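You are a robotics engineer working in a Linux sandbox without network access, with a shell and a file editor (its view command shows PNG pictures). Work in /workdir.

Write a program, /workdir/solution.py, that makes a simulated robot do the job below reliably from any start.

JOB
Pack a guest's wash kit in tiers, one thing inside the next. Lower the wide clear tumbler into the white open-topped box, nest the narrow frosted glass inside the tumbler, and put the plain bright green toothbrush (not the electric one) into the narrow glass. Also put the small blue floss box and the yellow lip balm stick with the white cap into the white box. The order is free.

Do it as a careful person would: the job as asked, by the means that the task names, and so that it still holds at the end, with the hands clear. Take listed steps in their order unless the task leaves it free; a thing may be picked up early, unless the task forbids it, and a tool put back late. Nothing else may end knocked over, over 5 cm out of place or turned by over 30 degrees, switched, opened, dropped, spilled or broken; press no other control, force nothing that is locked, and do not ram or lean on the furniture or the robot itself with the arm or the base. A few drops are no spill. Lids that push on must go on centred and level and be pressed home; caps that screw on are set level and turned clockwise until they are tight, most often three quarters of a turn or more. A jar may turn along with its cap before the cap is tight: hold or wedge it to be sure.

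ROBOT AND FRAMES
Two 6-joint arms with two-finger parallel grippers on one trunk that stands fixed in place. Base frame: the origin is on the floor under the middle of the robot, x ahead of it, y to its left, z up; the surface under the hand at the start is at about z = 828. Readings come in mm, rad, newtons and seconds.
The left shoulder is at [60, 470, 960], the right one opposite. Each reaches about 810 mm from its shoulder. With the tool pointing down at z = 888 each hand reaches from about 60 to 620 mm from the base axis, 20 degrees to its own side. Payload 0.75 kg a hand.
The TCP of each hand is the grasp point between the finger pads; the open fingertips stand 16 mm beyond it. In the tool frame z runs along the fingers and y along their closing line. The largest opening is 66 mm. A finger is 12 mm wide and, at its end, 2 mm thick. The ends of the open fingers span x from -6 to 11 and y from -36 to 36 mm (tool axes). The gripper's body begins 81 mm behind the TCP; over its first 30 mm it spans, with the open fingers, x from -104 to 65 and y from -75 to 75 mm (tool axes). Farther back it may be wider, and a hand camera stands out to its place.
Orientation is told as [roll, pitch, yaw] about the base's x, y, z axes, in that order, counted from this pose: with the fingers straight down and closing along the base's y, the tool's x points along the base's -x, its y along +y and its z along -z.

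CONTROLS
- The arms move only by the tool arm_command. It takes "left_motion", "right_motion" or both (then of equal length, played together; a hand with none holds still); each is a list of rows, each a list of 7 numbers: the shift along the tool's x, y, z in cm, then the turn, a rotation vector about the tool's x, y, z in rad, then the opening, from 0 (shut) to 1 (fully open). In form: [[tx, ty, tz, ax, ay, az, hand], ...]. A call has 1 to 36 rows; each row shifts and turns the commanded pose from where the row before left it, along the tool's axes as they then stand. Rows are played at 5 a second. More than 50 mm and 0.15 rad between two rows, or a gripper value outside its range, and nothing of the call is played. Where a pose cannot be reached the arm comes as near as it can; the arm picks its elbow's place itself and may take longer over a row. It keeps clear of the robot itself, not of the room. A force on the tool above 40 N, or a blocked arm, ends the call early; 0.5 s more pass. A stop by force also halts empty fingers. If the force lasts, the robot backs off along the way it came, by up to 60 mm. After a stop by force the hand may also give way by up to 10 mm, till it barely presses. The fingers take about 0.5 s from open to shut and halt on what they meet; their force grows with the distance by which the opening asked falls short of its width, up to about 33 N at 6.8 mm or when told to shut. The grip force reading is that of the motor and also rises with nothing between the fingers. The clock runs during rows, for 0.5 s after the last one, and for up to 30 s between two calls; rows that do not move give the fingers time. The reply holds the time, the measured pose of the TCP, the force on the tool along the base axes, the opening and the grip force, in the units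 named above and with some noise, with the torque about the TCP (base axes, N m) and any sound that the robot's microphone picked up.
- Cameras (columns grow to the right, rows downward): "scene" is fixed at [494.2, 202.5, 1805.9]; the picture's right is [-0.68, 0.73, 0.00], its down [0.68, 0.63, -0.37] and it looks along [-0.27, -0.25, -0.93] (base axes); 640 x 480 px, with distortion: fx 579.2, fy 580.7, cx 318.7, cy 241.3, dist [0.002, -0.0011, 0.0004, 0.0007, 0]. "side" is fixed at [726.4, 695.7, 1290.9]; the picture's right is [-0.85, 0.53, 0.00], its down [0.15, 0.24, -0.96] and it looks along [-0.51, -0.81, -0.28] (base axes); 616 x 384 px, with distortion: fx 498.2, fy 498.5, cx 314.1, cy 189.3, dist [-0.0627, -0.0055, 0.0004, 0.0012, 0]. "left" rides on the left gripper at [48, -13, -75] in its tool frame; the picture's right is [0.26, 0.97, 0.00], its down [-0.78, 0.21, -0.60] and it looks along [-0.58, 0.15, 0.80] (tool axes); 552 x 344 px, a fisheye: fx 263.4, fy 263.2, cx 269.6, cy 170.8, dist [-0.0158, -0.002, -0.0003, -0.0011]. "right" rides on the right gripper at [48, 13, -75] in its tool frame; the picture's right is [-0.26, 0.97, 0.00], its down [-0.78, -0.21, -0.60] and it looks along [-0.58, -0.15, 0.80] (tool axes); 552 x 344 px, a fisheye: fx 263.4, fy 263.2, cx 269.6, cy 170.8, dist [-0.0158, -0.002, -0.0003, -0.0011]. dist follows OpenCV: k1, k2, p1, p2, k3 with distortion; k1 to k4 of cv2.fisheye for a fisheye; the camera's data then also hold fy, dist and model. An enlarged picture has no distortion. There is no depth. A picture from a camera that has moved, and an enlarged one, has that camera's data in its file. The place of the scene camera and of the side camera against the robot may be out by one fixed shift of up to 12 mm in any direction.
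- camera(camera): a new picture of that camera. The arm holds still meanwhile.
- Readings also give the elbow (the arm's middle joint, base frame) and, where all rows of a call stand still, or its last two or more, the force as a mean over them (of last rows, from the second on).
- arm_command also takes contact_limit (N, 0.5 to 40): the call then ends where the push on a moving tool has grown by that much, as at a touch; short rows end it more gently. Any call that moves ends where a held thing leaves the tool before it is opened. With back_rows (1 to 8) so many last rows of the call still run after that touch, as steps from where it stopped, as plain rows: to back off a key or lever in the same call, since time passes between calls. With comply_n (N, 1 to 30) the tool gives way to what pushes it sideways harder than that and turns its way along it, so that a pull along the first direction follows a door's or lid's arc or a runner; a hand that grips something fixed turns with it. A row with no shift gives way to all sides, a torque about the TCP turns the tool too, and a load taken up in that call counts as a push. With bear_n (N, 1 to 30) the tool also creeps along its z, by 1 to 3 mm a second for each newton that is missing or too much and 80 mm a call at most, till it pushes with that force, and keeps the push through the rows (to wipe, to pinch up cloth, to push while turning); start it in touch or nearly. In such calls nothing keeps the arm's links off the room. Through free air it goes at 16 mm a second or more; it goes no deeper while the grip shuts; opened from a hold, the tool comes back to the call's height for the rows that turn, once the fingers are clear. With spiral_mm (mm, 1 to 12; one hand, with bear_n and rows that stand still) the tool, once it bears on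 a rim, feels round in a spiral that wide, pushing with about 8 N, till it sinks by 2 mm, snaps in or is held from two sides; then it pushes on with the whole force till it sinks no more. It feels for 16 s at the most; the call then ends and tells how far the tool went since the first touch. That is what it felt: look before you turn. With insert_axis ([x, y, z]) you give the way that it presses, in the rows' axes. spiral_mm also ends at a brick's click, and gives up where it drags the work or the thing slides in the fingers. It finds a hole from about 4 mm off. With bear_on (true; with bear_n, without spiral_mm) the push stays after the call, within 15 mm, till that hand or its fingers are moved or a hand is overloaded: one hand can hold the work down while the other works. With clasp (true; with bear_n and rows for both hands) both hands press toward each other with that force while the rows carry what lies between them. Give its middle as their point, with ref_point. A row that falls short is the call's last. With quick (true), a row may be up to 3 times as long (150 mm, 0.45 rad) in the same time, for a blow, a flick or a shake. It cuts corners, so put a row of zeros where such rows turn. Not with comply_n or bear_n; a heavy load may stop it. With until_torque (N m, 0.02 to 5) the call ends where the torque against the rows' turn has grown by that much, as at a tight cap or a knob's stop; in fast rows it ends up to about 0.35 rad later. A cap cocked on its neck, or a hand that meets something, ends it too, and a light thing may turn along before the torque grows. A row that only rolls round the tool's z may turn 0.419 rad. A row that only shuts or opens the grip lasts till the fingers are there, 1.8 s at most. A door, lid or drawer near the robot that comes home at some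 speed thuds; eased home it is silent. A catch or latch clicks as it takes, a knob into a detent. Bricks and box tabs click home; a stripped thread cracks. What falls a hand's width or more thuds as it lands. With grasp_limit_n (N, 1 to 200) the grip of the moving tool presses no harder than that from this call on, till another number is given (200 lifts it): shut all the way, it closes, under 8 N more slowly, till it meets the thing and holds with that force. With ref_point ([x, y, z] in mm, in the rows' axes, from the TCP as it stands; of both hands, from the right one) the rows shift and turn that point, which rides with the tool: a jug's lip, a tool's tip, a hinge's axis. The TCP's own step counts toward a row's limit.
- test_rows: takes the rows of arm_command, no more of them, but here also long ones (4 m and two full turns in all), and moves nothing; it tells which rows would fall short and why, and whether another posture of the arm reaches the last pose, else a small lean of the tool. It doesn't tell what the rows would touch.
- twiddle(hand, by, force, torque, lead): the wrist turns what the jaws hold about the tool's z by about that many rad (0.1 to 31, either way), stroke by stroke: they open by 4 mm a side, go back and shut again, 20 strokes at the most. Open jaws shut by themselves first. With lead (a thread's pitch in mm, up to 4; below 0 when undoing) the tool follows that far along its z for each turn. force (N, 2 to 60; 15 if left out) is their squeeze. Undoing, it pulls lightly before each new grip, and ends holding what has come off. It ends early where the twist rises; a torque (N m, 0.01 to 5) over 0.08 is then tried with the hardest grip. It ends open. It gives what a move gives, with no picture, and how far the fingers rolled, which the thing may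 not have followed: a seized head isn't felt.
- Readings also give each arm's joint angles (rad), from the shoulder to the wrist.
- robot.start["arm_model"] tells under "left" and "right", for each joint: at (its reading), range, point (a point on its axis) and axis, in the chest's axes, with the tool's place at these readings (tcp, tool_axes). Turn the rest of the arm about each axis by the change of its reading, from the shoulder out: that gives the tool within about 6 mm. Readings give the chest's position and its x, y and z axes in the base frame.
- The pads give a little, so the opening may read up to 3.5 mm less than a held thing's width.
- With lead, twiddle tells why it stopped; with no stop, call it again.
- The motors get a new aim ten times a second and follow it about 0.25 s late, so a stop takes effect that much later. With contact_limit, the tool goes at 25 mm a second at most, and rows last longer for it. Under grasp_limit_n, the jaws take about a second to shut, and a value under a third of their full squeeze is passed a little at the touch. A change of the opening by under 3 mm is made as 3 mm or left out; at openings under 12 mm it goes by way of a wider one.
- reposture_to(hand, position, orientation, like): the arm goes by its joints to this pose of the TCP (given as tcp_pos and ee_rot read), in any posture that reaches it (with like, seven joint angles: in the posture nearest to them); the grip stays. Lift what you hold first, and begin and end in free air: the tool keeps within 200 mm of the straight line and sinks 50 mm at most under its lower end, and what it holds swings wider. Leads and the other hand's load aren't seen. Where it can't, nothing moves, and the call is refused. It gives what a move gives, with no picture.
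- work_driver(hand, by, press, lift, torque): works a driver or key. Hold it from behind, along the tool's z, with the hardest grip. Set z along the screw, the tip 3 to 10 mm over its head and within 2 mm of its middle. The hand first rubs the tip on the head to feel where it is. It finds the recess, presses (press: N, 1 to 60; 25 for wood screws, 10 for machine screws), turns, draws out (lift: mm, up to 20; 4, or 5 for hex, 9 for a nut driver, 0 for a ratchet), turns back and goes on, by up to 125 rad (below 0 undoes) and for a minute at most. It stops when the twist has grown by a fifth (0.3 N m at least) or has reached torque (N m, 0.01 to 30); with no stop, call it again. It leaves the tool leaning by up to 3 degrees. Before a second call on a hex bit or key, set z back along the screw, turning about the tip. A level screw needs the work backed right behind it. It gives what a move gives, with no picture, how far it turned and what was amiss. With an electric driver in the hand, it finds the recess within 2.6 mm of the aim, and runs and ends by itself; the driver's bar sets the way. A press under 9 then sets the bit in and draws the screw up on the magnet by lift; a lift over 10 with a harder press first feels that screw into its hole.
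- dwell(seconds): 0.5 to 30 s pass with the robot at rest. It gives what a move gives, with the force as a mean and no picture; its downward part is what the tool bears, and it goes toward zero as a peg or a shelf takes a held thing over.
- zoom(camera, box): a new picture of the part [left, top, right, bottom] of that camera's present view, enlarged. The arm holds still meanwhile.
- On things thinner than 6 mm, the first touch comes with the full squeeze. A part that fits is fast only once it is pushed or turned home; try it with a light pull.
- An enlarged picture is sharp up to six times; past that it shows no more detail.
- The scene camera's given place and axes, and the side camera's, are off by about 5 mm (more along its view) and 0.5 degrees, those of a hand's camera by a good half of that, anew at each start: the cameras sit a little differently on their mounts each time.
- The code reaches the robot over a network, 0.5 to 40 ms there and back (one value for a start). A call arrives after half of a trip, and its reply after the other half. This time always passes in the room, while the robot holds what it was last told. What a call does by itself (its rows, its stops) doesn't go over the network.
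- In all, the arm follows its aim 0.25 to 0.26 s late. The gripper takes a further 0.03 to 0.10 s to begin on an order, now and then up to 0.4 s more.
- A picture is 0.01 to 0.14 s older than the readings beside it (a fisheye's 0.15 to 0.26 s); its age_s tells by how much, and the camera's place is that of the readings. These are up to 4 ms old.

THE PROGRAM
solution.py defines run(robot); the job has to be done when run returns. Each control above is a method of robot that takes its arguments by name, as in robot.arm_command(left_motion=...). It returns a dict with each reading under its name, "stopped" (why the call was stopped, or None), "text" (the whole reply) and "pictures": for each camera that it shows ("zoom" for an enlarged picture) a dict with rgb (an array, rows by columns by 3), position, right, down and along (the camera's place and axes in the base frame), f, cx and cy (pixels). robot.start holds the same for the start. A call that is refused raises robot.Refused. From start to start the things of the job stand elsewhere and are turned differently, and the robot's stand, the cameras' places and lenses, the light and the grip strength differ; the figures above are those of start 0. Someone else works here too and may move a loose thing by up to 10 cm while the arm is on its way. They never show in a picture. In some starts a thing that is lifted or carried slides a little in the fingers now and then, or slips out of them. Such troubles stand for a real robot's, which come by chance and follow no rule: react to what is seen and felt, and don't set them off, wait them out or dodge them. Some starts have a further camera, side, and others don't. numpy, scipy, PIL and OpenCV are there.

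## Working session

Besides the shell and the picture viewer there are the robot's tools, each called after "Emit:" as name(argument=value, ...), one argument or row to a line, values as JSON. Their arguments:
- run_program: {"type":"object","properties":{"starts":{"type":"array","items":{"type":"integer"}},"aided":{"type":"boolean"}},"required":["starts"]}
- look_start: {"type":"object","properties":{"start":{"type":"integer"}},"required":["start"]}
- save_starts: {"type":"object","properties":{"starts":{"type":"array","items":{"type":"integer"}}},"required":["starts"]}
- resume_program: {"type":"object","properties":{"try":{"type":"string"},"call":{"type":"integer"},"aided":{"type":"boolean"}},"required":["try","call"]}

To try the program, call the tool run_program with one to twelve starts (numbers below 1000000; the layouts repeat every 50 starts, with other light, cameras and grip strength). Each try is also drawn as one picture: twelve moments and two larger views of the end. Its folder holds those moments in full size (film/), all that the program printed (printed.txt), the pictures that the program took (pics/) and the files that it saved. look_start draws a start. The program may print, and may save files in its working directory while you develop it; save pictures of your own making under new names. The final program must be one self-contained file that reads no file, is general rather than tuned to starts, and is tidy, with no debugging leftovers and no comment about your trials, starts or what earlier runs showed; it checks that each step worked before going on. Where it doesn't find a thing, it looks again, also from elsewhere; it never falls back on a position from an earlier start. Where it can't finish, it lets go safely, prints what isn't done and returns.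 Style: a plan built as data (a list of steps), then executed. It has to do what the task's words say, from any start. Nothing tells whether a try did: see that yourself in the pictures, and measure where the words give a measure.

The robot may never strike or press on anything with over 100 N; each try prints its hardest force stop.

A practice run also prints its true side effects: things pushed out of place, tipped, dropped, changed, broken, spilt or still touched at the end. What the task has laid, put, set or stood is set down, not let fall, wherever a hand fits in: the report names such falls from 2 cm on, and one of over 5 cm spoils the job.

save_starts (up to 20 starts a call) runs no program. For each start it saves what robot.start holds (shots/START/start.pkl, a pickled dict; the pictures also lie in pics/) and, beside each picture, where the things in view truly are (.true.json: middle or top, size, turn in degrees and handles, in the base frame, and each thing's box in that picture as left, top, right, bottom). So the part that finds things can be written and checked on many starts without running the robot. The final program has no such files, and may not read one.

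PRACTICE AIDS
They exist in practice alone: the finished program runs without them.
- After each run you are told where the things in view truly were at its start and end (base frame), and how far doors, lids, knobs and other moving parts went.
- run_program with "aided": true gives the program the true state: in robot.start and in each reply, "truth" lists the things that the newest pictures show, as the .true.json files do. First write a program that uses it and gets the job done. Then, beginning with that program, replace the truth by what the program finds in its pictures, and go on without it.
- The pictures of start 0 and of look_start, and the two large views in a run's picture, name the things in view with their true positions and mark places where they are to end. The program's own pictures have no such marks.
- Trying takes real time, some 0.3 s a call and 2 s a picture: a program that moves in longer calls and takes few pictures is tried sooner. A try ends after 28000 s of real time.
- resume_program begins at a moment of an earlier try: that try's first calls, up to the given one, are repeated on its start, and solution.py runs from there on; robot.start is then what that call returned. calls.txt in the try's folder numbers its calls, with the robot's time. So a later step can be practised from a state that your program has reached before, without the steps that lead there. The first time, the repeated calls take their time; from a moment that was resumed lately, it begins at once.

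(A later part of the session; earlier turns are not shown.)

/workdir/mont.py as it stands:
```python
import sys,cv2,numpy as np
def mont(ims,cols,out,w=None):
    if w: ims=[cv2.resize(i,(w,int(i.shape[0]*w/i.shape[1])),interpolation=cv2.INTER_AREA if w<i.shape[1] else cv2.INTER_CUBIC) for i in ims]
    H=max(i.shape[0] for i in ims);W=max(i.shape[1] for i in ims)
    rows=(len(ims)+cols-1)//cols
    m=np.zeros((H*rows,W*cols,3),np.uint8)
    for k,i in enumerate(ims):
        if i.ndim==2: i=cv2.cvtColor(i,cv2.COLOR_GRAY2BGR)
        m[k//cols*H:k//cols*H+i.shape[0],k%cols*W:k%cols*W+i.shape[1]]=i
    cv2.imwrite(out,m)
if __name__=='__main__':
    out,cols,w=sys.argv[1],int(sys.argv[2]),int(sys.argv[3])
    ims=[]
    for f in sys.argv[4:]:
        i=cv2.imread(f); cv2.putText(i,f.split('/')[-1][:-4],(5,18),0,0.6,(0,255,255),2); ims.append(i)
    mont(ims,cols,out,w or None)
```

View /workdir/v/a.png

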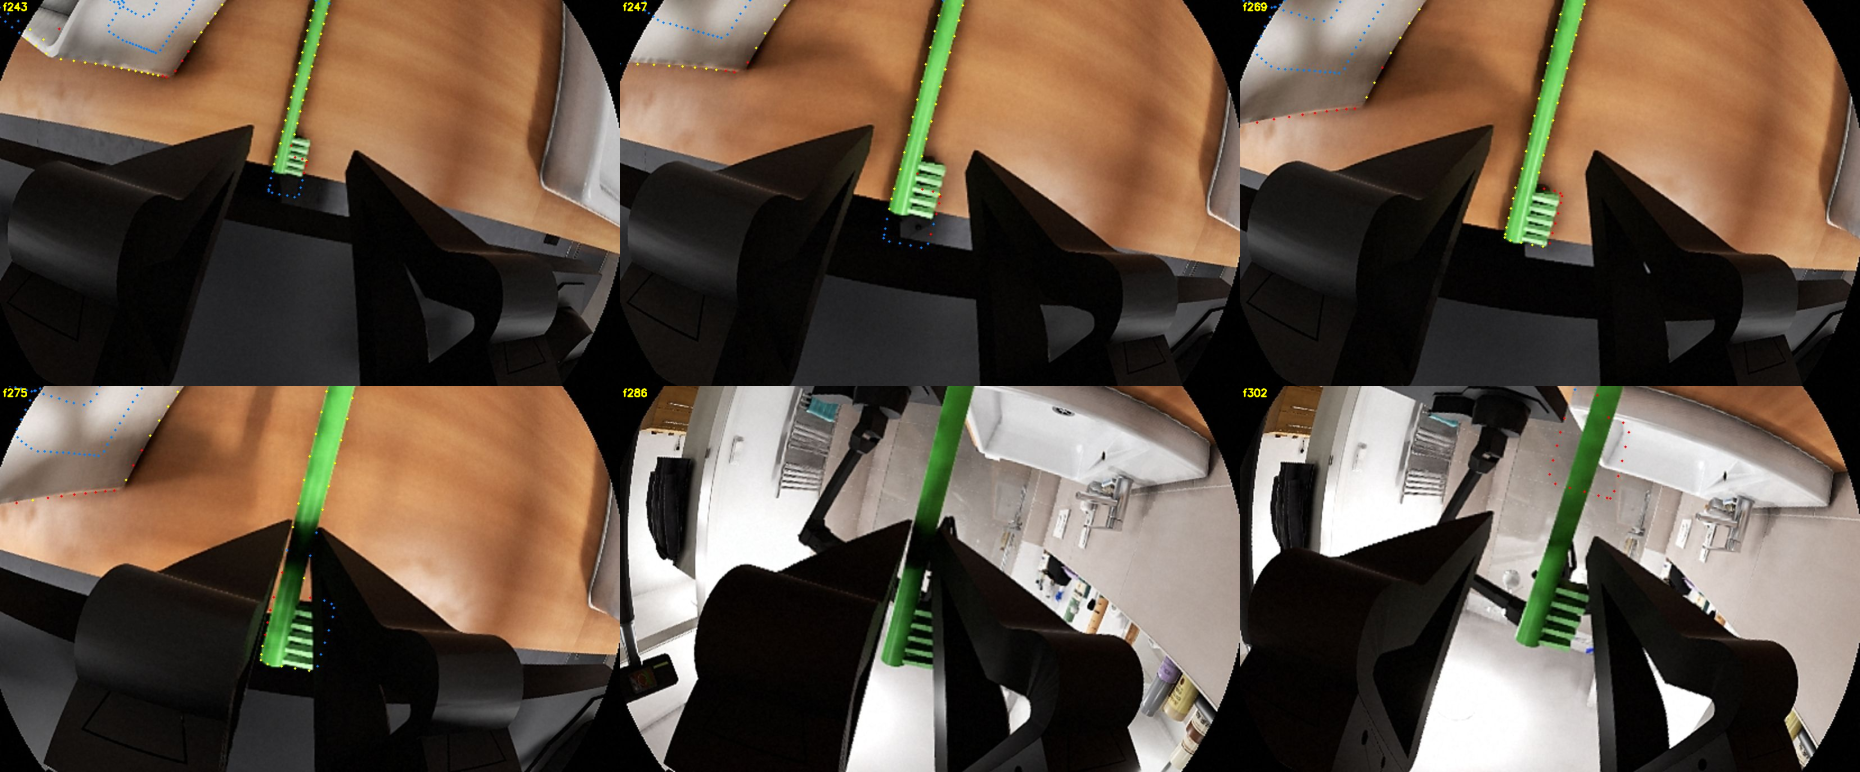

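```bash
cd /workdir && sed -n 1,150p runs/011_start14/log.txt | cut -c1-170
```

```text
[4 9s]   fit s box:1.0/0.83 jump 5.8 
[5 9s]   fit s tum:1.0/0.95 jump 0.3 
[8 9s]   fit s gla:1.0/0.93 jump 2.0 
[10 9s]   fit s flo:1.0/0.94 jump 0.5 
[14 9s]   fit s bal:1.0/0.89 jump 0.5 
[15 9s]   fit s bru:0.8/0.98 jump 0.9 
[17 20s]   fit l box:0.9/0.99 tum:1.0/1.00 gla:1.0/0.40? bru:0.5/0.62 jump 27.4 
[19 25s]   fit l box:0.9/1.00 gla:0.6/0.21! flo:1.0/0.76 bal:1.0/0.83 bru:0.7/1.00 jump 6.3 
[21 30s]   fit l box:0.9/0.94 tum:0.4/1.00 gla:1.0/0.60 bal:0.9/0.88 jump 4.0 
[23 36s]   fit l box:0.8/0.94 tum:0.6/1.00 gla:1.0/0.02! flo:1.0/0.70 bal:0.8/0.74 jump 1.4 
[26 42s]   fit r box:0.3/0.87 tum:0.3/0.41? gla:1.0/0.42? bal:0.7/0.81 bru:0.6/0.88 jump 26.3 
[28 46s]   fit r box:0.9/1.00 tum:1.0/0.68 gla:1.0/0.43? bal:1.0/0.83 bru:0.8/0.98 jump 2.4 
[30 52s]   fit r box:0.7/0.69 tum:1.0/0.57 flo:0.4/0.60? bal:1.0/0.70 bru:1.0/0.83 jump 3.3 
[32 58s]   fit r box:0.5/0.95 bal:1.0/0.83 bru:0.6/1.00 jump 2.5 
[33 60s] >> Plan: put the tumbler into the white box; put the floss box into the white box; pass the lip balm on by way of the counter; put the lip balm into the white bo
[33 60s] PICK tumbler left lean 10 cost 2.9 from [405.6 253.6 828. ] to [383.8  71.2 832. ]
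[34 71s]   fingers 29 -> 29.1
[37 80s]   fit l box:0.7/0.68 tum:1.0/0.97 gla:1.0/0.28! flo:1.0/0.96 jump 1.4 
[38 80s]   fit s gla:1.0/0.91 jump 0.4 
[40 82s]   fit l box:0.6/0.62 tum:0.8/0.82 gla:1.0/0.33! flo:1.0/0.93 jump 0.5 
[41 82s]   fit s gla:1.0/0.91 jump 0.4 
[45 87s]   settle [ 1.  -0.3  2.6] 0.5
[46 87s]   fit l box:0.5/0.65 tum:0.8/0.81 gla:1.0/0.26! flo:1.0/0.93 jump 0.7 
[47 87s]   fit s gla:1.0/0.91 jump 0.3 
[49 90s]   lower [-0.6 -1.1  0.1] F [3.4, -0.9, 6.6]
[50 91s]   settle [-0.1 -0.6 -0.8] 0.1
[51 92s]   fingers 0 -> 2.8
[53 94s]   fit l tum:0.6/0.85 gla:1.0/0.28! flo:1.0/0.93 jump 2.0  held [404.1 256.4 904.9] tilt 2.9 true [398.0, 258.0, 904.0] 3
[54 94s]   fit s gla:1.0/0.91 jump 0.3 
[54 94s] PLACE put the tumbler into the white box
[56 101s]   fit l box:0.9/0.54? tum:0.6/0.72 gla:1.0/0.23! bru:0.4/0.78 jump 0.3  held [ 388.7  112.1 1068.2] tilt 0.9 true [383.0, 114.0, 1067.0] 2
[56 101s]   fit l box:0.9/0.51? jump 0.0 
[56 101s]   fit l box:0.9/0.52? jump 0.0 
[57 101s]   fit s box:1.0/0.80 jump 0.5 
[58 101s]   fit s gla:1.0/0.84 jump 0.2 
[60 104s]   fit l box:0.5/0.67 tum:0.6/0.80 gla:1.0/0.50? bru:0.4/0.74 jump 1.3  held [ 381.7   73.1 1025.3] tilt 1.3 true [378.0, 75.0, 1024.0] 1
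[62 106s]   settle [-0.  -0.2 -1.3] 0.1
[63 106s]   fit l box:0.6/0.77 tum:0.6/0.82 gla:1.0/0.61 bru:0.4/0.59 jump 0.5  held [ 383.3   71.8 1013.5] tilt 0.9 true [379.0, 75.0, 1012.0] 2
[65 109s]   settle [ 0.5 -0.4 -0.1] 0.2
[68 112s]   lower [0.1 0.3 3.7] F [12.4, -14.9, 4.8]
[71 116s]   settle [-0.6  0.7 -0.8] 0.4
[75 122s]   lower [0.2 0.2 1.9] F [2.6, -3.5, 3.8]
[79 127s]   lower [ 1.4 -2.7  7.4] F [5.2, -7.4, 14.4]
[80 128s]   fingers 15 -> 15.4
[82 131s]   fit l box:0.5/0.96 tum:0.9/0.93 gla:1.0/0.43? bal:0.9/0.93 jump 3.6 
[82 131s] PICK floss left lean 0 cost 6.5 from [255.6 316.  828. ] to [311.1  77.3 841. ]
[83 132s]   fingers 44 -> 44.5
[85 138s]   fit l box:0.3/0.79 tum:0.6/0.00! flo:1.0/1.00 bru:0.3/0.12? jump 1.0 
[87 140s]   fit l flo:1.0/0.85 jump 0.4 
[88 141s]   settle [0.  0.1 0.5] 0.3
[89 141s]   fit l flo:1.0/0.89 jump 0.2 
[91 144s]   lower [ 0.3  0.2 -0.9] F [-0.1, 0.7, 5.1]
[92 145s]   settle [-0.5  0.1 -1.2] 0.4
[93 148s]   fingers 0 -> 17.1
[95 149s]   fit l box:0.3/0.54? gla:0.2/0.45? flo:1.0/0.81 jump 1.2  held [256.  317.4 888. ] tilt 1.4 true [251.0, 317.0, 888.0] 0
[95 149s] PLACE put the floss box into the white box
[97 155s]   fit l box:0.8/0.75 tum:0.6/0.42? flo:1.0/0.78 bal:1.0/1.00 bru:0.3/0.69? jump 0.7  held [ 307.8  144.4 1011.7] tilt 6.6 true [304.0, 144.0, 1012.0] 8
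[99 158s]   fit l box:0.8/0.94 tum:0.7/0.32! flo:1.0/0.76 bal:1.0/0.91 bru:0.6/0.94 jump 0.8  held [ 312.8   83.4 1000.5] tilt 10.1 true [309.0, 83.0, 1001.0] 11
[100 159s]   settle [ 1.1 -0.4  0.6] 0.2
[101 159s]   fit l box:0.8/0.92 tum:0.7/0.39? flo:1.0/0.78 bal:1.0/0.96 bru:0.5/0.94 jump 0.5  held [314.2  80.7 994.6] tilt 10.2 true [310.0, 81.0, 995.0] 12
[102 160s]   settle [ 0.  -0.6 -0.9] 0.2
[105 164s]   lower [-0.4  0.5  1. ] F [1.2, -2.2, 6.6]
[106 165s]   settle [0.6 0.2 0.6] 0.2
[110 171s]   lower [0.8 0.2 2.1] F [2.7, -3.3, 6.1]
[114 176s]   lower [ 0.2 -0.8  2.5] F [2.5, -3.7, 12.2]
[115 177s]   fingers 24 -> 24.1
[117 180s]   fit l box:0.7/0.98 tum:0.6/0.92 gla:0.4/0.44? flo:0.5/0.93 bal:1.0/0.91 bru:0.4/0.92 jump 2.0 
[117 180s] PICK balm right lean 0 cost 1.3 from [ 333.  -110.8  828. ] to [260. -60. 828.]
[119 188s]   fingers 44 -> 44.0
[121 194s]   fit r bal:1.0/0.85 jump 0.2 
[123 196s]   fit r bal:1.0/0.92 jump 0.6 
[125 198s]   settle [ 0.6 -1.2 -0.3] 0.4
[126 198s]   fit r bal:1.0/0.88 jump 0.3 
[128 201s]   lower [-0.1  0.5  2.1] F [2.5, 3.5, 6.8]
[129 203s]   settle [-0.1  0.4  0.3] 0.3
[130 205s]   fingers 0 -> 16.8
[132 207s]   fit r gla:0.4/0.47? bal:0.9/0.76 jump 1.1  held [ 333.2 -111.5  898.2] tilt 1.7 true [330.0, -109.0, 893.0] 0
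[132 207s] PLACE pass the lip balm on by way of the counter
[134 210s]   fit r box:0.2/1.00? gla:0.7/0.44? bal:1.0/0.84 bru:0.8/0.86 jump 1.1  held [260.1 -58.9 902.8] tilt 1.6 true [257.0, -58.0, 897.0] 2
[136 212s]   settle [ 0.5 -0.   0.5] 0.2
[137 212s]   fit r box:0.2/1.00? gla:0.7/0.40? bal:1.0/0.84 bru:0.8/0.90 jump 0.7  held [259.7 -60.4 896.7] tilt 0.1 true [257.0, -60.0, 890.0] 1
[141 217s]   settle [ 0.7 -0.3 -0.2] 0.2
[143 220s]   lower [-0.2  0.1  3. ] F [0.7, 3.9, 7.0]
[147 224s]   lower [0.6 1.7 5.9] F [2.6, 4.9, 14.3]
[148 226s]   fingers 44 -> 44.2
[150 227s]   fit r box:0.2/1.00? bal:1.0/0.94 bru:0.7/0.00! jump 1.8 
[151 227s]   fit s bru:0.6/0.00! jump 0.0 
[151 227s]   fit s bru:0.6/0.83 jump 17.9 
[151 227s] PICK balm left lean 10 cost 3.8 from [260.6 -58.1 828. ] to [320.3  97.1 832. ]
[154 237s]   fingers 44 -> 44.0
[157 245s]   fit l box:0.4/1.00 tum:0.6/0.91 bal:1.0/0.91 bru:0.9/0.79 jump 0.6 
[159 246s]   fit l box:0.3/0.85 bal:1.0/0.94 bru:0.8/0.79 jump 0.7 
[160 248s]   settle [0.4 0.3 0.2] 0.3
[161 248s]   fit l box:0.3/0.84 bal:1.0/0.89 bru:0.8/0.78 jump 0.6 
[163 250s]   lower [-0.  -0.3  0.8] F [1.6, -1.1, 5.1]
[164 252s]   settle [-0.7 -0.9 -0.6] 0.3
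[165 254s]   fingers 0 -> 17.1
[167 256s]   fit l box:0.3/0.88 gla:1.0/0.57 bal:0.9/0.91 bru:0.8/0.81 jump 0.7  held [259.5 -56.3 893.1] tilt 0.3 true [255.0, -56.0, 888.0] 1
[167 256s] PLACE put the lip balm into the white box
[170 265s]   fit l box:0.4/1.00 tum:0.3/0.88 bal:0.9/0.86 bru:1.0/0.52? jump 0.5  held [ 288.2   51.1 1014.2] tilt 6.1 true [284.0, 52.0, 1009.0] 7
[172 272s]   fit l box:0.5/0.87 flo:0.9/0.88 bal:0.9/0.82 bru:0.6/0.56 jump 0.9  held [ 321.9   97.  1010.1] tilt 1.0 true [318.0, 98.0, 1006.0] 1
[173 273s]   settle [0.5 0.1 0.7] 0.4
[174 273s]   fit l box:0.5/0.87 flo:0.9/0.92 bal:0.9/0.79 bru:0.6/0.67 jump 0.6  held [ 321.6   97.2 1002.5] tilt 0.3 true [318.0, 98.0, 999.0] 1
[175 275s]   settle [-0.3  0.4 -1. ] 0.0
[178 279s]   lower [ 0.1  0.4 -0.7] F [13.9, -21.0, 5.1]
[180 281s]   settle [0.3 0.1 1.1] 0.2
[184 287s]   lower [-0.1  0.2 -0. ] F [2.8, -3.2, 4.6]
[187 291s]   lower [-0.1 -0.3  4.3] F [-4.0, 4.7, 7.4]
[188 292s]   fingers 24 -> 23.8
[190 295s]   fit l box:0.4/0.85 tum:0.3/0.94 flo:0.8/0.29! bal:1.0/0.64 bru:0.4/0.55? jump 3.3 
[190 295s] PICK glass right lean 40 cost 5.8 from [593.9 -98.9 828. ] to [386.3  71.9 844. ]
[193 309s]   fingers 66.0 -> 66.1
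[195 315s]   fit r box:0.3/0.68 gla:0.6/0.88 jump 1.6 
[197 317s]   fit r box:0.3/0.08? gla:1.0/0.80 jump 0.9 
[198 318s]   settle [ 0.5 -0.8  0.2] 0.2
[199 318s]   fit r box:0.2/0.05? gla:1.0/0.73 jump 0.4 
[201 321s]   lower [0.1 0.5 3. ] F [5.4, 1.3, 5.4]
[202 322s]   settle [-0.2 -0.1  1.5] 0.2
[203 324s]   fingers 0 -> 46.2
[205 326s]   fit r box:0.3/0.00? gla:1.0/0.67 jump 0.9  held [593.  -99.9 909.9] tilt 0.3 true [589.0, -98.0, 909.0] 1
[205 326s] PLACE put the narrow glass into the tumbler
[208 335s]   fit r gla:1.0/0.57 jump 0.3  held [ 363.7   36.6 1078.2] tilt 0.4 true [358.0, 36.0, 1077.0] 1
[208 335s]   fit r  jump 0.0 
[209 335s]   fit s box:1.0/0.80 jump 0.1 
[211 337s]   fit r gla:1.0/0.49? jump 0.0  held [ 385.9   71.4 1025.9] tilt 0.1 true [380.0, 71.0, 1024.0] 1
[211 337s]   fit r gla:1.0/0.50? jump 0.0  held [ 385.9   71.4 1025.9] tilt 0.1 true [380.0, 71.0, 1024.0] 1
[211 337s]   fit r gla:1.0/0.53? jump 0.0  held [ 385.9   71.4 1025.9] tilt 0.1 true [380.0, 71.0, 1024.0] 1
[211 337s]   fit r  jump 0.0 
[212 337s]   fit s box:0.7/0.72 jump 0.0 
[216 342s]   settle [ 0.2  0.3 -2.1] 0.2
[217 342s]   fit r gla:1.0/0.52? jump 0.0  held [ 387.4   73.2 1019.8] tilt 0.1 true [382.0, 73.0, 1019.0] 1
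[217 342s]   fit r gla:1.0/0.58 jump 5.9  held [ 391.2   77.5 1019.1] tilt 4.3 true [382.0, 73.0, 1019.0] 1
[217 342s]   fit r  jump 0.0 
[218 342s]   fit s box:0.6/0.71 jump 0.0 
[219 345s]   force [-14.9, -26.4, -13.9] bend 0.763
[219 345s]   settle [-0.2 -0.   1.4] 0.4
[220 346s]   force [16.8, 31.7, 9.6] bend 0.801
[221 347s]   force [16.9, 29.9, 7.7] bend 0.834
[222 348s]   force [15.3, 28.7, 7.6] bend 0.86
[223 349s]   force [15.7, 30.2, 6.1] bend 0.894
[223 349s]   lower [-0.   0.8 -1.5] F [15.7, 30.2, 6.1]
[224 350s]   force [17.1, 28.2, 6.5] bend 0.927
[225 352s]   force [17.1, 29.1, 4.9] bend 0.937
[226 353s]   force [14.5, 29.7, 5.5] bend 0.939
[226 353s]   settle [-1.1  0.9  0. ] 0.3
[230 359s]   lower [-0.5  0.8  1.3] F [0.2, 0.6, 5.0]
[234 363s]   lower [0.4 2.2 7.1] F [6.2, 10.6, 10.9]
[235 364s]   fingers 56 -> 56.3
[237 366s]   fit r box:0.4/0.85 tum:0.7/0.88 gla:1.0/0.61 jump 11.0 
[237 366s] PICK brush left lean 70 cost 3.2 from [392.2 -27.4 833. ] to [378.7  67.8 850. ]
```

```bash
cd /workdir && sed -n '/Plan/,$p' runs/011_start12/log.txt | cut -c1-200 | head -40; echo; sed -n '/Plan/,$p' runs/011_start3/log.txt | cut -c1-170 | head -130
```

```text
[30 57s] >> Plan: bring the white box within reach; put the tumbler into the white box; put the floss box into the white box; pass the lip balm on by way of the counter; put the lip balm into the whit
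[30 57s] PICK box left lean 50 cost 3.0 from [516.2 -63.5 828. ] to [420. 140. 828.]
[31 67s]   fingers 30 -> 29.9
[34 75s]   fit l box:0.4/0.85 gla:1.0/0.55? jump 1.8 
[36 77s]   fit l box:0.4/0.30! gla:0.3/0.00? bal:0.2/1.00? jump 0.0 
[36 77s]   fit l box:0.4/0.35? jump 0.0 
[36 77s]   fit l box:0.4/0.38? jump 0.0 
[37 77s]   fit s box:0.9/0.96 jump 0.5 
[40 81s]   settle [ 0.5 -0.1  0.4] 0.2
[41 81s]   fit l box:0.4/0.31? gla:0.3/0.21? bal:0.3/1.00? jump 0.0 
[41 81s]   fit l box:0.4/0.31? jump 0.0 
[41 81s]   fit l box:0.4/0.31? jump 0.0 
[42 81s]   fit s box:0.9/0.96 jump 0.2 
[44 85s]   lower [ 1.   0.2 -0.4] F [-3.6, 5.1, 4.0]
[45 86s]   settle [ 0.3 -0.3 -0.3] 0.3
[46 87s]   fingers 0 -> 3.5
[48 89s]   fit l box:0.4/0.62 bal:0.4/0.95 jump 7.5  held [511.9 -64.6 918.9] tilt 3.7 true [510.0, -62.0, 913.0] 2
[48 89s] PLACE bring the white box within reach
[51 98s]   fit l box:0.4/0.39? tum:0.2/1.00? flo:0.3/0.56? bru:0.7/0.43? jump 0.0  held [ 422.9  142.8 1007.1] tilt 1.1 true [422.0, 144.0, 1000.0] 5
[51 98s]   fit l box:0.4/0.42? jump 0.0  held [ 422.9  142.8 1007.1] tilt 1.1 true [422.0, 144.0, 1000.0] 5
[51 98s]   fit l box:0.4/0.50? jump 0.0  held [ 422.9  142.8 1007.1] tilt 1.1 true [422.0, 144.0, 1000.0] 5
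[53 101s]   fit l box:0.4/0.47? flo:1.0/0.87 bru:0.6/0.56 jump 1.5  held [418.8 140.3 933.6] tilt 0.3 true [418.0, 141.0, 926.0] 5
[53 101s]   fit l box:0.4/0.47? jump 0.0  held [418.8 140.3 933.6] tilt 0.3 true [418.0, 141.0, 926.0] 5
[53 101s]   fit l box:0.4/0.31! jump 0.0  held [418.8 140.3 933.6] tilt 0.3 true [418.0, 141.0, 926.0] 5
[57 106s]   settle [-1.2  0.4  0.2] 0.5
[58 106s]   fit l box:0.5/0.41? flo:1.0/0.81 bru:0.6/0.55 jump 0.8  held [417.8 141.5 925.4] tilt 0.5 true [417.0, 142.0, 918.0] 5
[58 106s]   fit l box:0.5/0.46? jump 0.0  held [417.8 141.5 925.4] tilt 0.5 true [417.0, 142.0, 918.0] 5
[58 106s]   fit l box:0.4/0.75 jump 8.0  held [417.8 149.3 927.4] tilt 5.4 true [417.0, 142.0, 918.0] 5
[61 111s]   settle [-0.4  0.5  0.3] 0.3
[63 114s]   lower [ 0.6 -0.7  2.7] F [2.9, 0.1, 4.9]
[65 116s]   lower [ 1.1 -1.9 15.8] F [3.1, -1.0, 11.9]
[65 116s] >> Trouble: the white box did not go all the way down
[66 118s] >> Trouble: the left hand has no clear way
[67 120s] >> Trouble: the left hand has no clear way
[68 121s] >> Trouble: the left hand has no clear way
[69 123s] >> Trouble: the left hand has no clear way
[70 125s] >> Trouble: the left hand has no clear way
[71 127s] >> Trouble: the left hand has no clear way
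[72 128s] >> Trouble: the left hand has no clear way
[73 130s] >> Trouble: the left hand has no clear way

[29 60s] >> Plan: bring the white box within reach; put the tumbler into the white box; put the floss box into the white box; pass the lip balm on by way of the counter; 
[29 60s] PICK box left lean 40 cost 2.2 from [500.7  33.1 828. ] to [480. 220. 828.]
[30 71s]   fingers 30 -> 30.0
[32 77s]   fit l box:0.4/0.82 jump 1.2 
[34 80s]   fit l box:0.4/0.00! gla:1.0/0.57 jump 1.5 
[34 80s]   fit l box:0.4/0.00! jump 0.0 
[34 80s]   fit l box:0.4/0.00! jump 0.0 
[35 80s]   fit s box:0.6/0.00! jump 0.0 
[35 80s]   fit s box:0.7/0.29! jump 0.0 
[35 80s] >> Trouble: the white box is not where it was
[39 88s]   fit s tum:1.0/1.00 jump 0.1 
[40 88s]   fit s gla:1.0/0.86 jump 0.1 
[41 88s]   fit s flo:1.0/0.83 jump 0.1 
[42 88s]   fit s bal:1.0/0.79 jump 0.1 
[43 88s]   fit s bru:0.9/0.88 jump 0.5 
[44 88s]   fit s box:1.0/1.00 jump 1.1 
[44 88s] >> Plan: bring the white box within reach; pass the tumbler on by way of the counter; put the tumbler into the white box; pass the floss box on by way of the cou
[44 88s] PICK box right lean 40 cost 3.8 from [556.8 -21.7 828. ] to [ 480. -240.  828.]
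[45 106s]   fingers 30 -> 30.0
[47 112s]   fit r box:0.4/0.94 tum:1.0/0.60 jump 0.8 
[49 114s]   fit r box:0.4/0.46? tum:0.9/0.33! jump 0.0 
[49 114s]   fit r box:0.4/0.47? jump 0.0 
[49 114s]   fit r box:0.4/0.47? jump 0.0 
[50 114s]   fit s box:0.8/0.89 jump 0.2 
[51 114s]   fit s tum:1.0/1.00 jump 0.1 
[55 120s]   settle [-0.7 -1.3 -0.4] 0.5
[56 120s]   fit r box:0.4/0.53? tum:0.9/0.33! flo:0.2/1.00? jump 0.0 
[56 120s]   fit r box:0.4/0.50? jump 0.0 
[56 120s]   fit r box:0.4/0.51? jump 0.0 
[57 120s]   fit s box:0.8/0.92 jump 0.1 
[58 120s]   fit s tum:1.0/0.97 jump 0.0 
[60 123s]   lower [0.8 0.6 2.3] F [3.1, 3.0, 5.3]
[64 127s]   settle [-0.5  0.6  1.2] 0.2
[65 129s]   fingers 0 -> 3.6
[67 130s]   fit r box:0.3/0.59 tum:0.9/0.27! flo:0.3/1.00 jump 5.0  held [556.7 -18.4 914.7] tilt 1.4 true [561.0, -24.0, 916.0] 1
[68 130s]   fit s tum:1.0/0.97 jump 0.0 
[68 130s] PLACE bring the white box within reach
[71 141s]   fit r box:0.3/0.62 flo:0.4/0.77 bal:0.5/0.84 bru:0.8/0.52? jump 1.0  held [ 476.2 -242.6 1002. ] tilt 0.8 true [483.0, -249.0, 1003.0] 1
[73 143s]   fit r box:0.3/0.66 tum:0.2/0.00? bal:1.0/0.79 bru:0.8/0.40? jump 0.4  held [ 475.7 -236.5  930.5] tilt 0.9 true [483.0, -243.0, 932.0] 1
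[74 145s]   settle [-0.   0.5  0.3] 0.2
[75 145s]   fit r box:0.3/0.66 bal:1.0/0.77 bru:0.8/0.40? jump 0.2  held [ 478.7 -239.7  925.8] tilt 0.2 true [487.0, -246.0, 927.0] 2
[77 147s]   settle [-0.4 -0.3 -1. ] 0.1
[79 150s]   lower [ 0.8 -0.1  1.8] F [3.0, -1.5, 4.9]
[83 154s]   lower [1.3 1.2 6.6] F [0.7, -3.0, 8.2]
[84 156s]   fingers 30 -> 29.6
[86 158s]   fit r box:0.5/0.73 tum:1.0/0.13! flo:0.9/0.86 bal:1.0/0.81 bru:0.8/0.46? jump 1.9 
[87 158s]   fit s tum:1.0/0.97 jump 0.0 
[87 158s] PICK tumbler left lean 0 cost 1.4 from [359.7 173.6 828. ] to [320.  20. 828.]
[90 168s]   fingers 29 -> 30.0
[92 173s]   fit l tum:0.9/0.93 gla:0.4/0.00? flo:1.0/0.78 bal:0.8/0.88 bru:0.9/0.75 jump 1.8 
[94 174s]   fit l box:0.3/0.52? tum:0.8/0.88 flo:0.9/0.62 bal:0.5/0.85 bru:0.5/0.77 jump 1.5 
[95 176s]   settle [-0.2 -0.  -0.6] 0.2
[96 176s]   fit l tum:0.8/0.96 flo:0.8/0.64 bal:0.3/0.88 bru:0.4/0.79 jump 1.2 
[98 178s]   lower [ 0.4  0.1 -1.4] F [3.2, -2.7, 4.1]
[99 179s]   settle [-0.4  0.5  0.3] 0.5
[100 181s]   fingers 0 -> 4.2
[102 182s]   fit l box:0.6/0.19! tum:0.7/0.85 gla:0.8/0.43? flo:1.0/0.63 bal:0.3/0.93? bru:0.6/0.75 jump 2.1  held [360.5 175.  904.9] tilt 1.3 true [368.0, 174.0, 904.0]
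[103 182s]   fit s box:1.0/0.27! jump 0.0 
[103 182s]   fit s box:1.0/0.99 jump 5.5 
[103 182s] PLACE pass the tumbler on by way of the counter
[106 192s]   fit l box:0.3/0.56 tum:0.9/0.62 gla:0.8/0.32! flo:0.5/0.11! bru:0.4/0.68 jump 3.0  held [319.7  18.4 984.8] tilt 0.9 true [324.0, 18.0, 984.0] 2
[107 192s]   fit s gla:1.0/0.88 jump 0.0 
[108 192s]   fit s flo:1.0/0.83 jump 0.0 
[110 194s]   fit l tum:0.9/0.67 flo:0.3/0.00? bru:0.4/0.83 jump 2.6  held [322.4  18.8 909.4] tilt 0.1 true [327.0, 19.0, 908.0] 3
[111 195s]   settle [ 0.8  0.9 -0.3] 0.2
[112 195s]   fit l tum:0.8/0.70 flo:0.3/0.07? bru:0.4/0.50? jump 0.8  held [321.4  21.8 908.1] tilt 0.4 true [326.0, 21.0, 907.0] 3
[116 200s]   settle [-0.4  1.3  0.1] 0.1
[118 203s]   lower [ 0.9 -0.9  2. ] F [1.1, -2.8, 4.4]
[122 207s]   lower [ 0.5 -0.8  6.2] F [-6.0, 11.1, 3.1]
[123 208s]   fingers 29 -> 29.1
[125 210s]   fit l tum:0.8/0.96 flo:1.0/0.65 bru:0.4/1.00 jump 2.6 
[125 210s] PICK tumbler right lean 0 cost 2.7 from [320.4  20.4 828. ] to [ 508.7 -241.7  832. ]
[127 218s]   fingers 29 -> 29.6
[129 224s]   fit r box:0.6/0.38? tum:0.8/0.93 gla:1.0/0.53? flo:1.0/0.72 bal:0.5/0.83 bru:1.0/0.92 jump 1.0 
[131 226s]   fit r box:0.3/0.56 tum:0.6/0.97 gla:1.0/0.48? flo:1.0/0.59 bru:1.0/0.80 jump 0.6 
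[132 227s]   settle [ 0.5 -0.7 -0.3] 0.3
[133 227s]   fit r box:0.3/0.48? tum:0.6/1.00 gla:0.8/0.33! flo:1.0/0.56 bru:1.0/0.85 jump 0.8 
[134 227s]   fit s gla:1.0/0.91 jump 0.0 
[136 230s]   lower [ 0.5 -0.3 -2.4] F [3.5, 7.2, 5.3]
[140 235s]   settle [0.2 0.3 2.5] 0.2
[141 236s]   fingers 0 -> 3.6
[143 238s]   fit r box:0.3/0.59 tum:0.5/0.84 gla:0.7/0.35? flo:1.0/0.30! bru:0.7/0.63 jump 1.3  held [320.3  19.  904.3] tilt 1.6 true [325.0, 16.0, 903.0] 3
[144 238s]   fit s flo:1.0/0.85 jump 0.0 
[144 238s] PLACE put the tumbler into the white box
[145 240s] STOP stopped in row 6 (right hand): the held thing left the tool; the commanded pose is now the measured one
[145 240s] >> Trouble: the right arm stopped in row 6 (right hand): the held thing left the tool; the commanded pose is now the measured one
[146 242s]   fingers 29 -> 29.0
[149 248s]   fit s box:1.0/1.00 jump 0.2 
[150 248s]   fit s gla:1.0/0.91 jump 0.0 
[151 248s]   fit s flo:1.0/0.83 jump 0.0 
[152 248s]   fit s bal:1.0/0.79 jump 0.0 
[153 248s]   fit s bru:0.9/0.86 jump 0.2 
[154 248s]   fit s tum:0.8/0.57 jump 0.1 
[154 248s] >> Plan: put the tumbler into the white box; pass the floss box on by way of the counter; put the floss box into the white box; put the lip balm into the white
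[154 248s] PICK tumbler right lean 0 cost 2.6 from [277.5 -20.1 828. ] to [ 509.1 -241.8  832. ]
[155 262s]   fingers 29 -> 29.0
[157 268s]   fit r box:0.8/0.45? tum:0.9/0.87 gla:1.0/0.49? flo:1.0/0.81 bal:1.0/0.83 bru:0.7/0.44? jump 1.0 
[159 270s]   fit r box:0.5/0.50? tum:0.6/0.95 gla:1.0/0.52? flo:1.0/0.91 bal:1.0/0.68 bru:0.6/0.33! jump 0.6 
[160 270s]   fit s bru:0.6/1.00 jump 0.1 
[164 274s]   settle [-0.1  1.4  0.7] 0.4
[165 274s]   fit r box:0.5/0.54? tum:0.7/0.92 gla:1.0/0.45? flo:1.0/0.94 bal:1.0/0.68 bru:0.6/0.38? jump 0.6 
[167 277s]   lower [-0.   0.2  1.8] F [-2.2, -1.1, 4.2]
[169 279s]   settle [ 1.  -0.6  0.8] 0.3
[170 280s]   fingers 0 -> 3.4
[172 282s]   fit r tum:0.6/0.88 gla:0.5/0.40? flo:1.0/0.57 bal:1.0/0.47? bru:0.5/0.37? jump 4.4  held [280.  -23.9 904. ] tilt 2.2 true [284.0, -26.0, 903.0] 3
[172 282s] PLACE put the tumbler into the white box
[172 282s] >> Trouble: the right hand has no clear way
[173 284s] >> Trouble: the right hand has no clear way
[178 297s]   fit s box:1.0/1.00 jump 0.1 
[179 297s]   fit s gla:1.0/0.91 jump 0.0 
[180 297s]   fit s flo:1.0/0.85 jump 0.0 
[181 297s]   fit s bal:1.0/0.77 jump 0.0 
[182 297s]   fit s bru:0.9/0.90 jump 0.3 
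[182 297s] PLACE set the tumbler down
[185 308s]   fit r box:0.5/0.38? tum:0.5/0.84 jump 0.5  held [ 340.1 -257.6  988.8] tilt 1.1 true [344.0, -258.0, 987.0] 3
[187 310s]   fit r box:0.3/0.69 tum:0.5/0.84 jump 1.2  held [ 340.4 -260.4  915. ] tilt 1.9 true [344.0, -261.0, 913.0] 3
[188 312s]   settle [-0.5  0.6 -0.2] 0.2
[189 312s]   fit r box:0.2/0.82? tum:0.6/0.85 jump 0.8  held [ 340.  -259.1  908.4] tilt 0.8 true [344.0, -261.0, 907.0] 3
[190 313s]   settle [-0.4  0.4 -0.2] 0.1
[192 316s]   lower [-0.4  0.7  1. ] F [1.5, 1.9, 5.0]
[195 319s]   lower [1.2 1.7 4.8] F [2.7, 4.9, 18.1]
[196 321s]   fingers 29 -> 29.2
[198 323s]   fit r box:0.2/0.84? tum:0.6/1.00 jump 2.4 
[198 323s] >> Plan: put the tumbler into the white box; pass the floss box on by way of the counter; put the floss box into the white box; put the lip balm into the white
[198 323s] PICK tumbler right lean 0 cost 2.7 from [ 341.9 -258.8  828. ] to [ 509. -241.  832.]
[199 340s]   fingers 29 -> 29.2
[202 348s]   fit r box:0.6/0.48? tum:0.8/0.89 gla:1.0/0.49? flo:0.2/0.82? bal:1.0/0.94 bru:0.4/0.54? jump 1.1 
[204 350s]   settle [-0.2 -0.4  0.5] 0.3
[205 350s]   fit r box:0.5/0.54? tum:0.8/0.80 gla:1.0/0.42? flo:0.2/0.83? bal:1.0/0.94 bru:0.4/0.43? jump 0.6 
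[207 353s]   lower [-0.1  0.8  1.2] F [2.0, 1.4, 6.7]
```

```bash
cd /workdir && sed -n '/^\[207 /,$p' runs/011_start3/log.txt | cut -c1-170 | head -24; ls runs/011_start3/ | grep -v jpg; ls runs/011_start3/film; sed -n '143,147p;209,214p' runs/011_start3/calls.txt; cat runs/011_start3/printed.txt | head
```

```text
[207 353s]   lower [-0.1  0.8  1.2] F [2.0, 1.4, 6.7]
[208 354s]   settle [-0.4  0.1  0.1] 0.3
[209 356s]   fingers 0 -> 2.9
[211 357s]   fit r box:0.3/0.45? tum:0.5/0.84 gla:0.5/0.57? bru:0.4/0.87 jump 2.4  held [ 341.4 -257.8  903.7] tilt 0.7 true [346.0, -259.0, 902.0] 3
[211 357s] PLACE put the tumbler into the white box
[212 360s] STOP stopped in row 9 (right hand): the held thing left the tool; the commanded pose is now the measured one
[212 360s] TEXT heard: thud
[212 360s] >> Trouble: the right arm stopped in row 9 (right hand): the held thing left the tool; the commanded pose is now the measured one
[213 362s]   fingers 29 -> 29.0
[216 366s]   fit s box:1.0/1.00 jump 0.0 
[217 366s]   fit s gla:1.0/0.91 jump 0.0 
[218 366s]   fit s flo:1.0/0.85 jump 0.0 
[219 366s]   fit s bal:1.0/0.77 jump 0.0 
[220 366s]   fit s bru:0.9/0.93 jump 0.2 
[222 370s]   fit l bru:0.4/0.65 jump 2.9 
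[224 375s]   fit l box:0.7/0.45? gla:0.3/0.07? flo:0.8/0.86 bal:1.0/0.72 bru:0.7/0.89 jump 1.6 
[226 381s]   fit l box:0.9/0.36? gla:1.0/0.39? flo:1.0/0.83 bru:0.4/0.37? jump 0.3 
[228 387s]   fit l flo:1.0/0.91 bal:0.3/0.50? bru:0.9/0.73 jump 1.5 
[231 393s]   fit r box:0.7/0.94 gla:1.0/0.84 bal:1.0/0.92 bru:0.7/0.63 jump 0.8 
[233 398s]   fit r flo:1.0/0.81 bru:1.0/0.98 jump 0.7 
[235 404s]   fit r box:0.7/1.00 gla:1.0/0.95 flo:0.5/0.89 bal:1.0/0.68 bru:1.0/0.80 jump 1.1 
[237 410s]   fit r box:0.4/0.88 flo:1.0/0.83 bal:1.0/0.85 bru:0.8/0.81 jump 0.4 
[238 413s] >> Trouble: not found: tumbler
[240 413s]   fit s box:1.0/1.00 jump 0.0 
calls.txt
film
film.png
log.txt
pics
plan029.pkl
plan044.pkl
plan154.pkl
plan198.pkl
printed.txt
solution.py
00_0s.png
01_25s.png
02_71s.png
03_106s.png
04_136s.png
05_173s.png
06_242s.png
07_291s.png
08_360s.png
09_413s.png
10_536s.png
11_603s.png
143 237.7 s camera
144 237.9 s zoom
145 240.1 s arm_command
146 241.6 s arm_command
147 247.9 s arm_command
209 355.7 s arm_command
210 357.4 s arm_command
211 357.4 s camera
212 360.4 s arm_command
213 361.7 s arm_command
214 366.0 s arm_command
[35] Trouble: the white box is not where it was
[145] Trouble: the right arm stopped in row 6 (right hand): the held thing left the tool; the commanded pose is now the measured one
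[172] Trouble: the right hand has no clear way
[173] Trouble: the right hand has no clear way
[212] Trouble: the right arm stopped in row 9 (right hand): the held thing left the tool; the commanded pose is now the measured one
[238] Trouble: not found: tumbler
[262] Trouble: not found: tumbler
[286] Trouble: not found: tumbler
[310] Trouble: not found: tumbler
[334] Trouble: not found: tumbler
```

View /workdir/runs/011_start3/film.png

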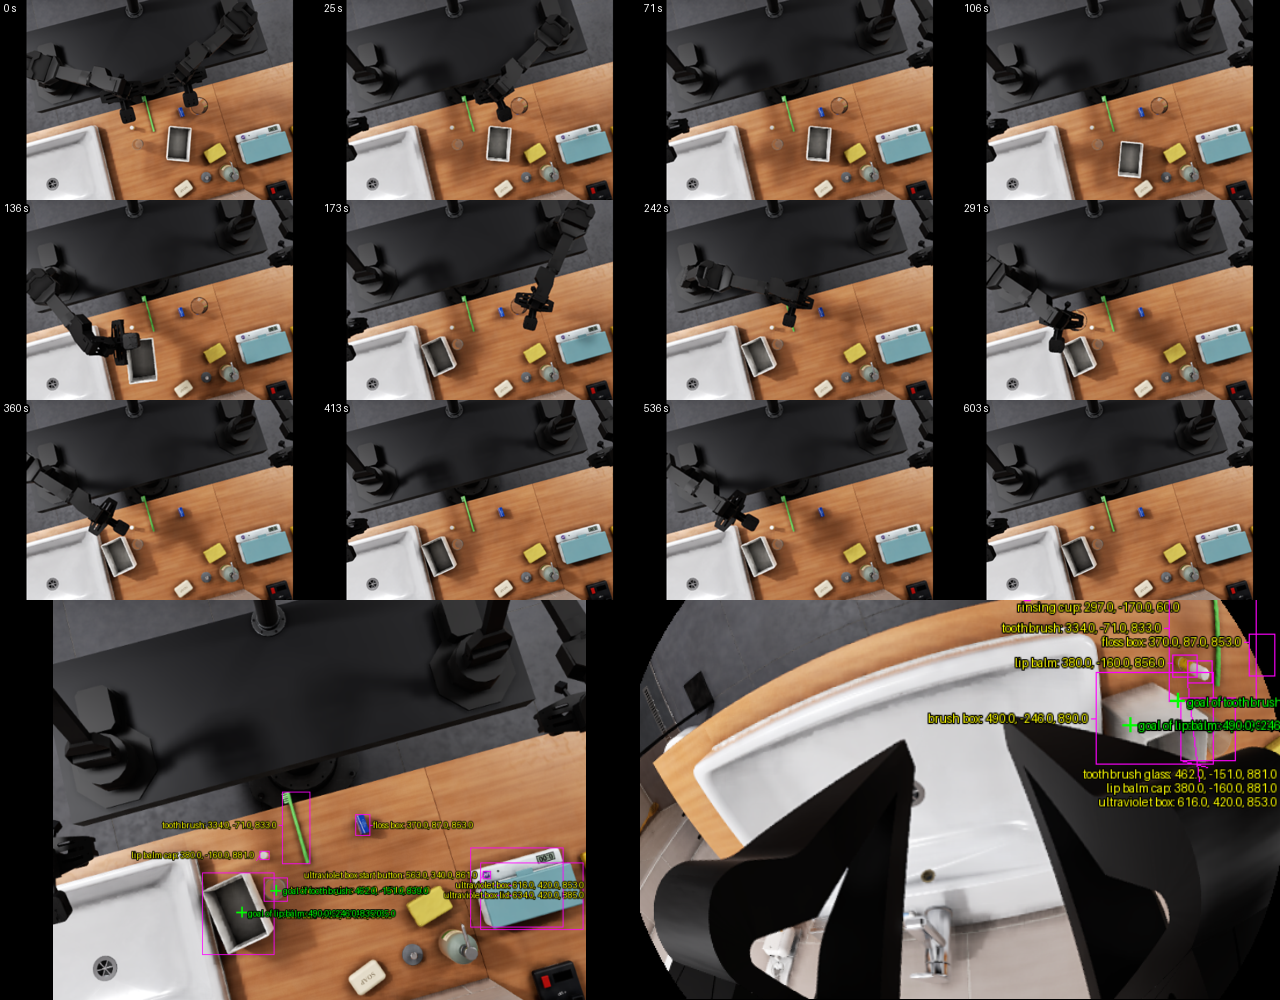

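```bash
cd /workdir && R=runs/011_start3; python3 mont.py v/a.png 3 620 $R/f102.jpg $R/f143.jpg $R/f172.jpg $R/f211.jpg $R/film/06_242s.png $R/film/08_360s.png; ls $R/pics | wc -l; ls $R/pics | sed -n 1,400p | tr '\n' ' ' | cut -c1-1500
```

```text
314
000_left.json 000_left.png 000_right.json 000_right.png 000_scene.json 000_scene.png 000_side.json 000_side.png 004_scene.json 004_scene.png 005_zoom.json 005_zoom.png 006_zoom.json 006_zoom.png 007_zoom.json 007_zoom.png 008_zoom.json 008_zoom.png 009_zoom.json 009_zoom.png 010_zoom.json 010_zoom.png 012_zoom.json 012_zoom.png 013_zoom.json 013_zoom.png 015_left.json 015_left.png 018_left.json 018_left.png 021_left.json 021_left.png 024_left.json 024_left.png 028_right.json 028_right.png 030_right.json 030_right.png 033_right.json 033_right.png 036_right.json 036_right.png 042_left.json 042_left.png 044_left.json 044_left.png 045_zoom.json 045_zoom.png 049_scene.json 049_scene.png 050_zoom.json 050_zoom.png 051_zoom.json 051_zoom.png 052_zoom.json 052_zoom.png 053_zoom.json 053_zoom.png 054_zoom.json 054_zoom.png 055_zoom.json 055_zoom.png 060_right.json 060_right.png 062_right.json 062_right.png 063_zoom.json 063_zoom.png 064_zoom.json 064_zoom.png 070_right.json 070_right.png 071_zoom.json 071_zoom.png 072_zoom.json 072_zoom.png 082_right.json 082_right.png 083_zoom.json 083_zoom.png 087_right.json 087_right.png 090_right.json 090_right.png 092_right.json 092_right.png 104_right.json 104_right.png 105_zoom.json 105_zoom.png 112_left.json 112_left.png 114_left.json 114_left.png 116_left.json 116_left.png 123_left.json 123_left.png 124_zoom.json 124_zoom.png 127_left.json 127_left.png 128_zoom.json 128_zoom.png 129_zoom.json 129_zoom.png 132_left.json 132_left.png 134_left.j
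```

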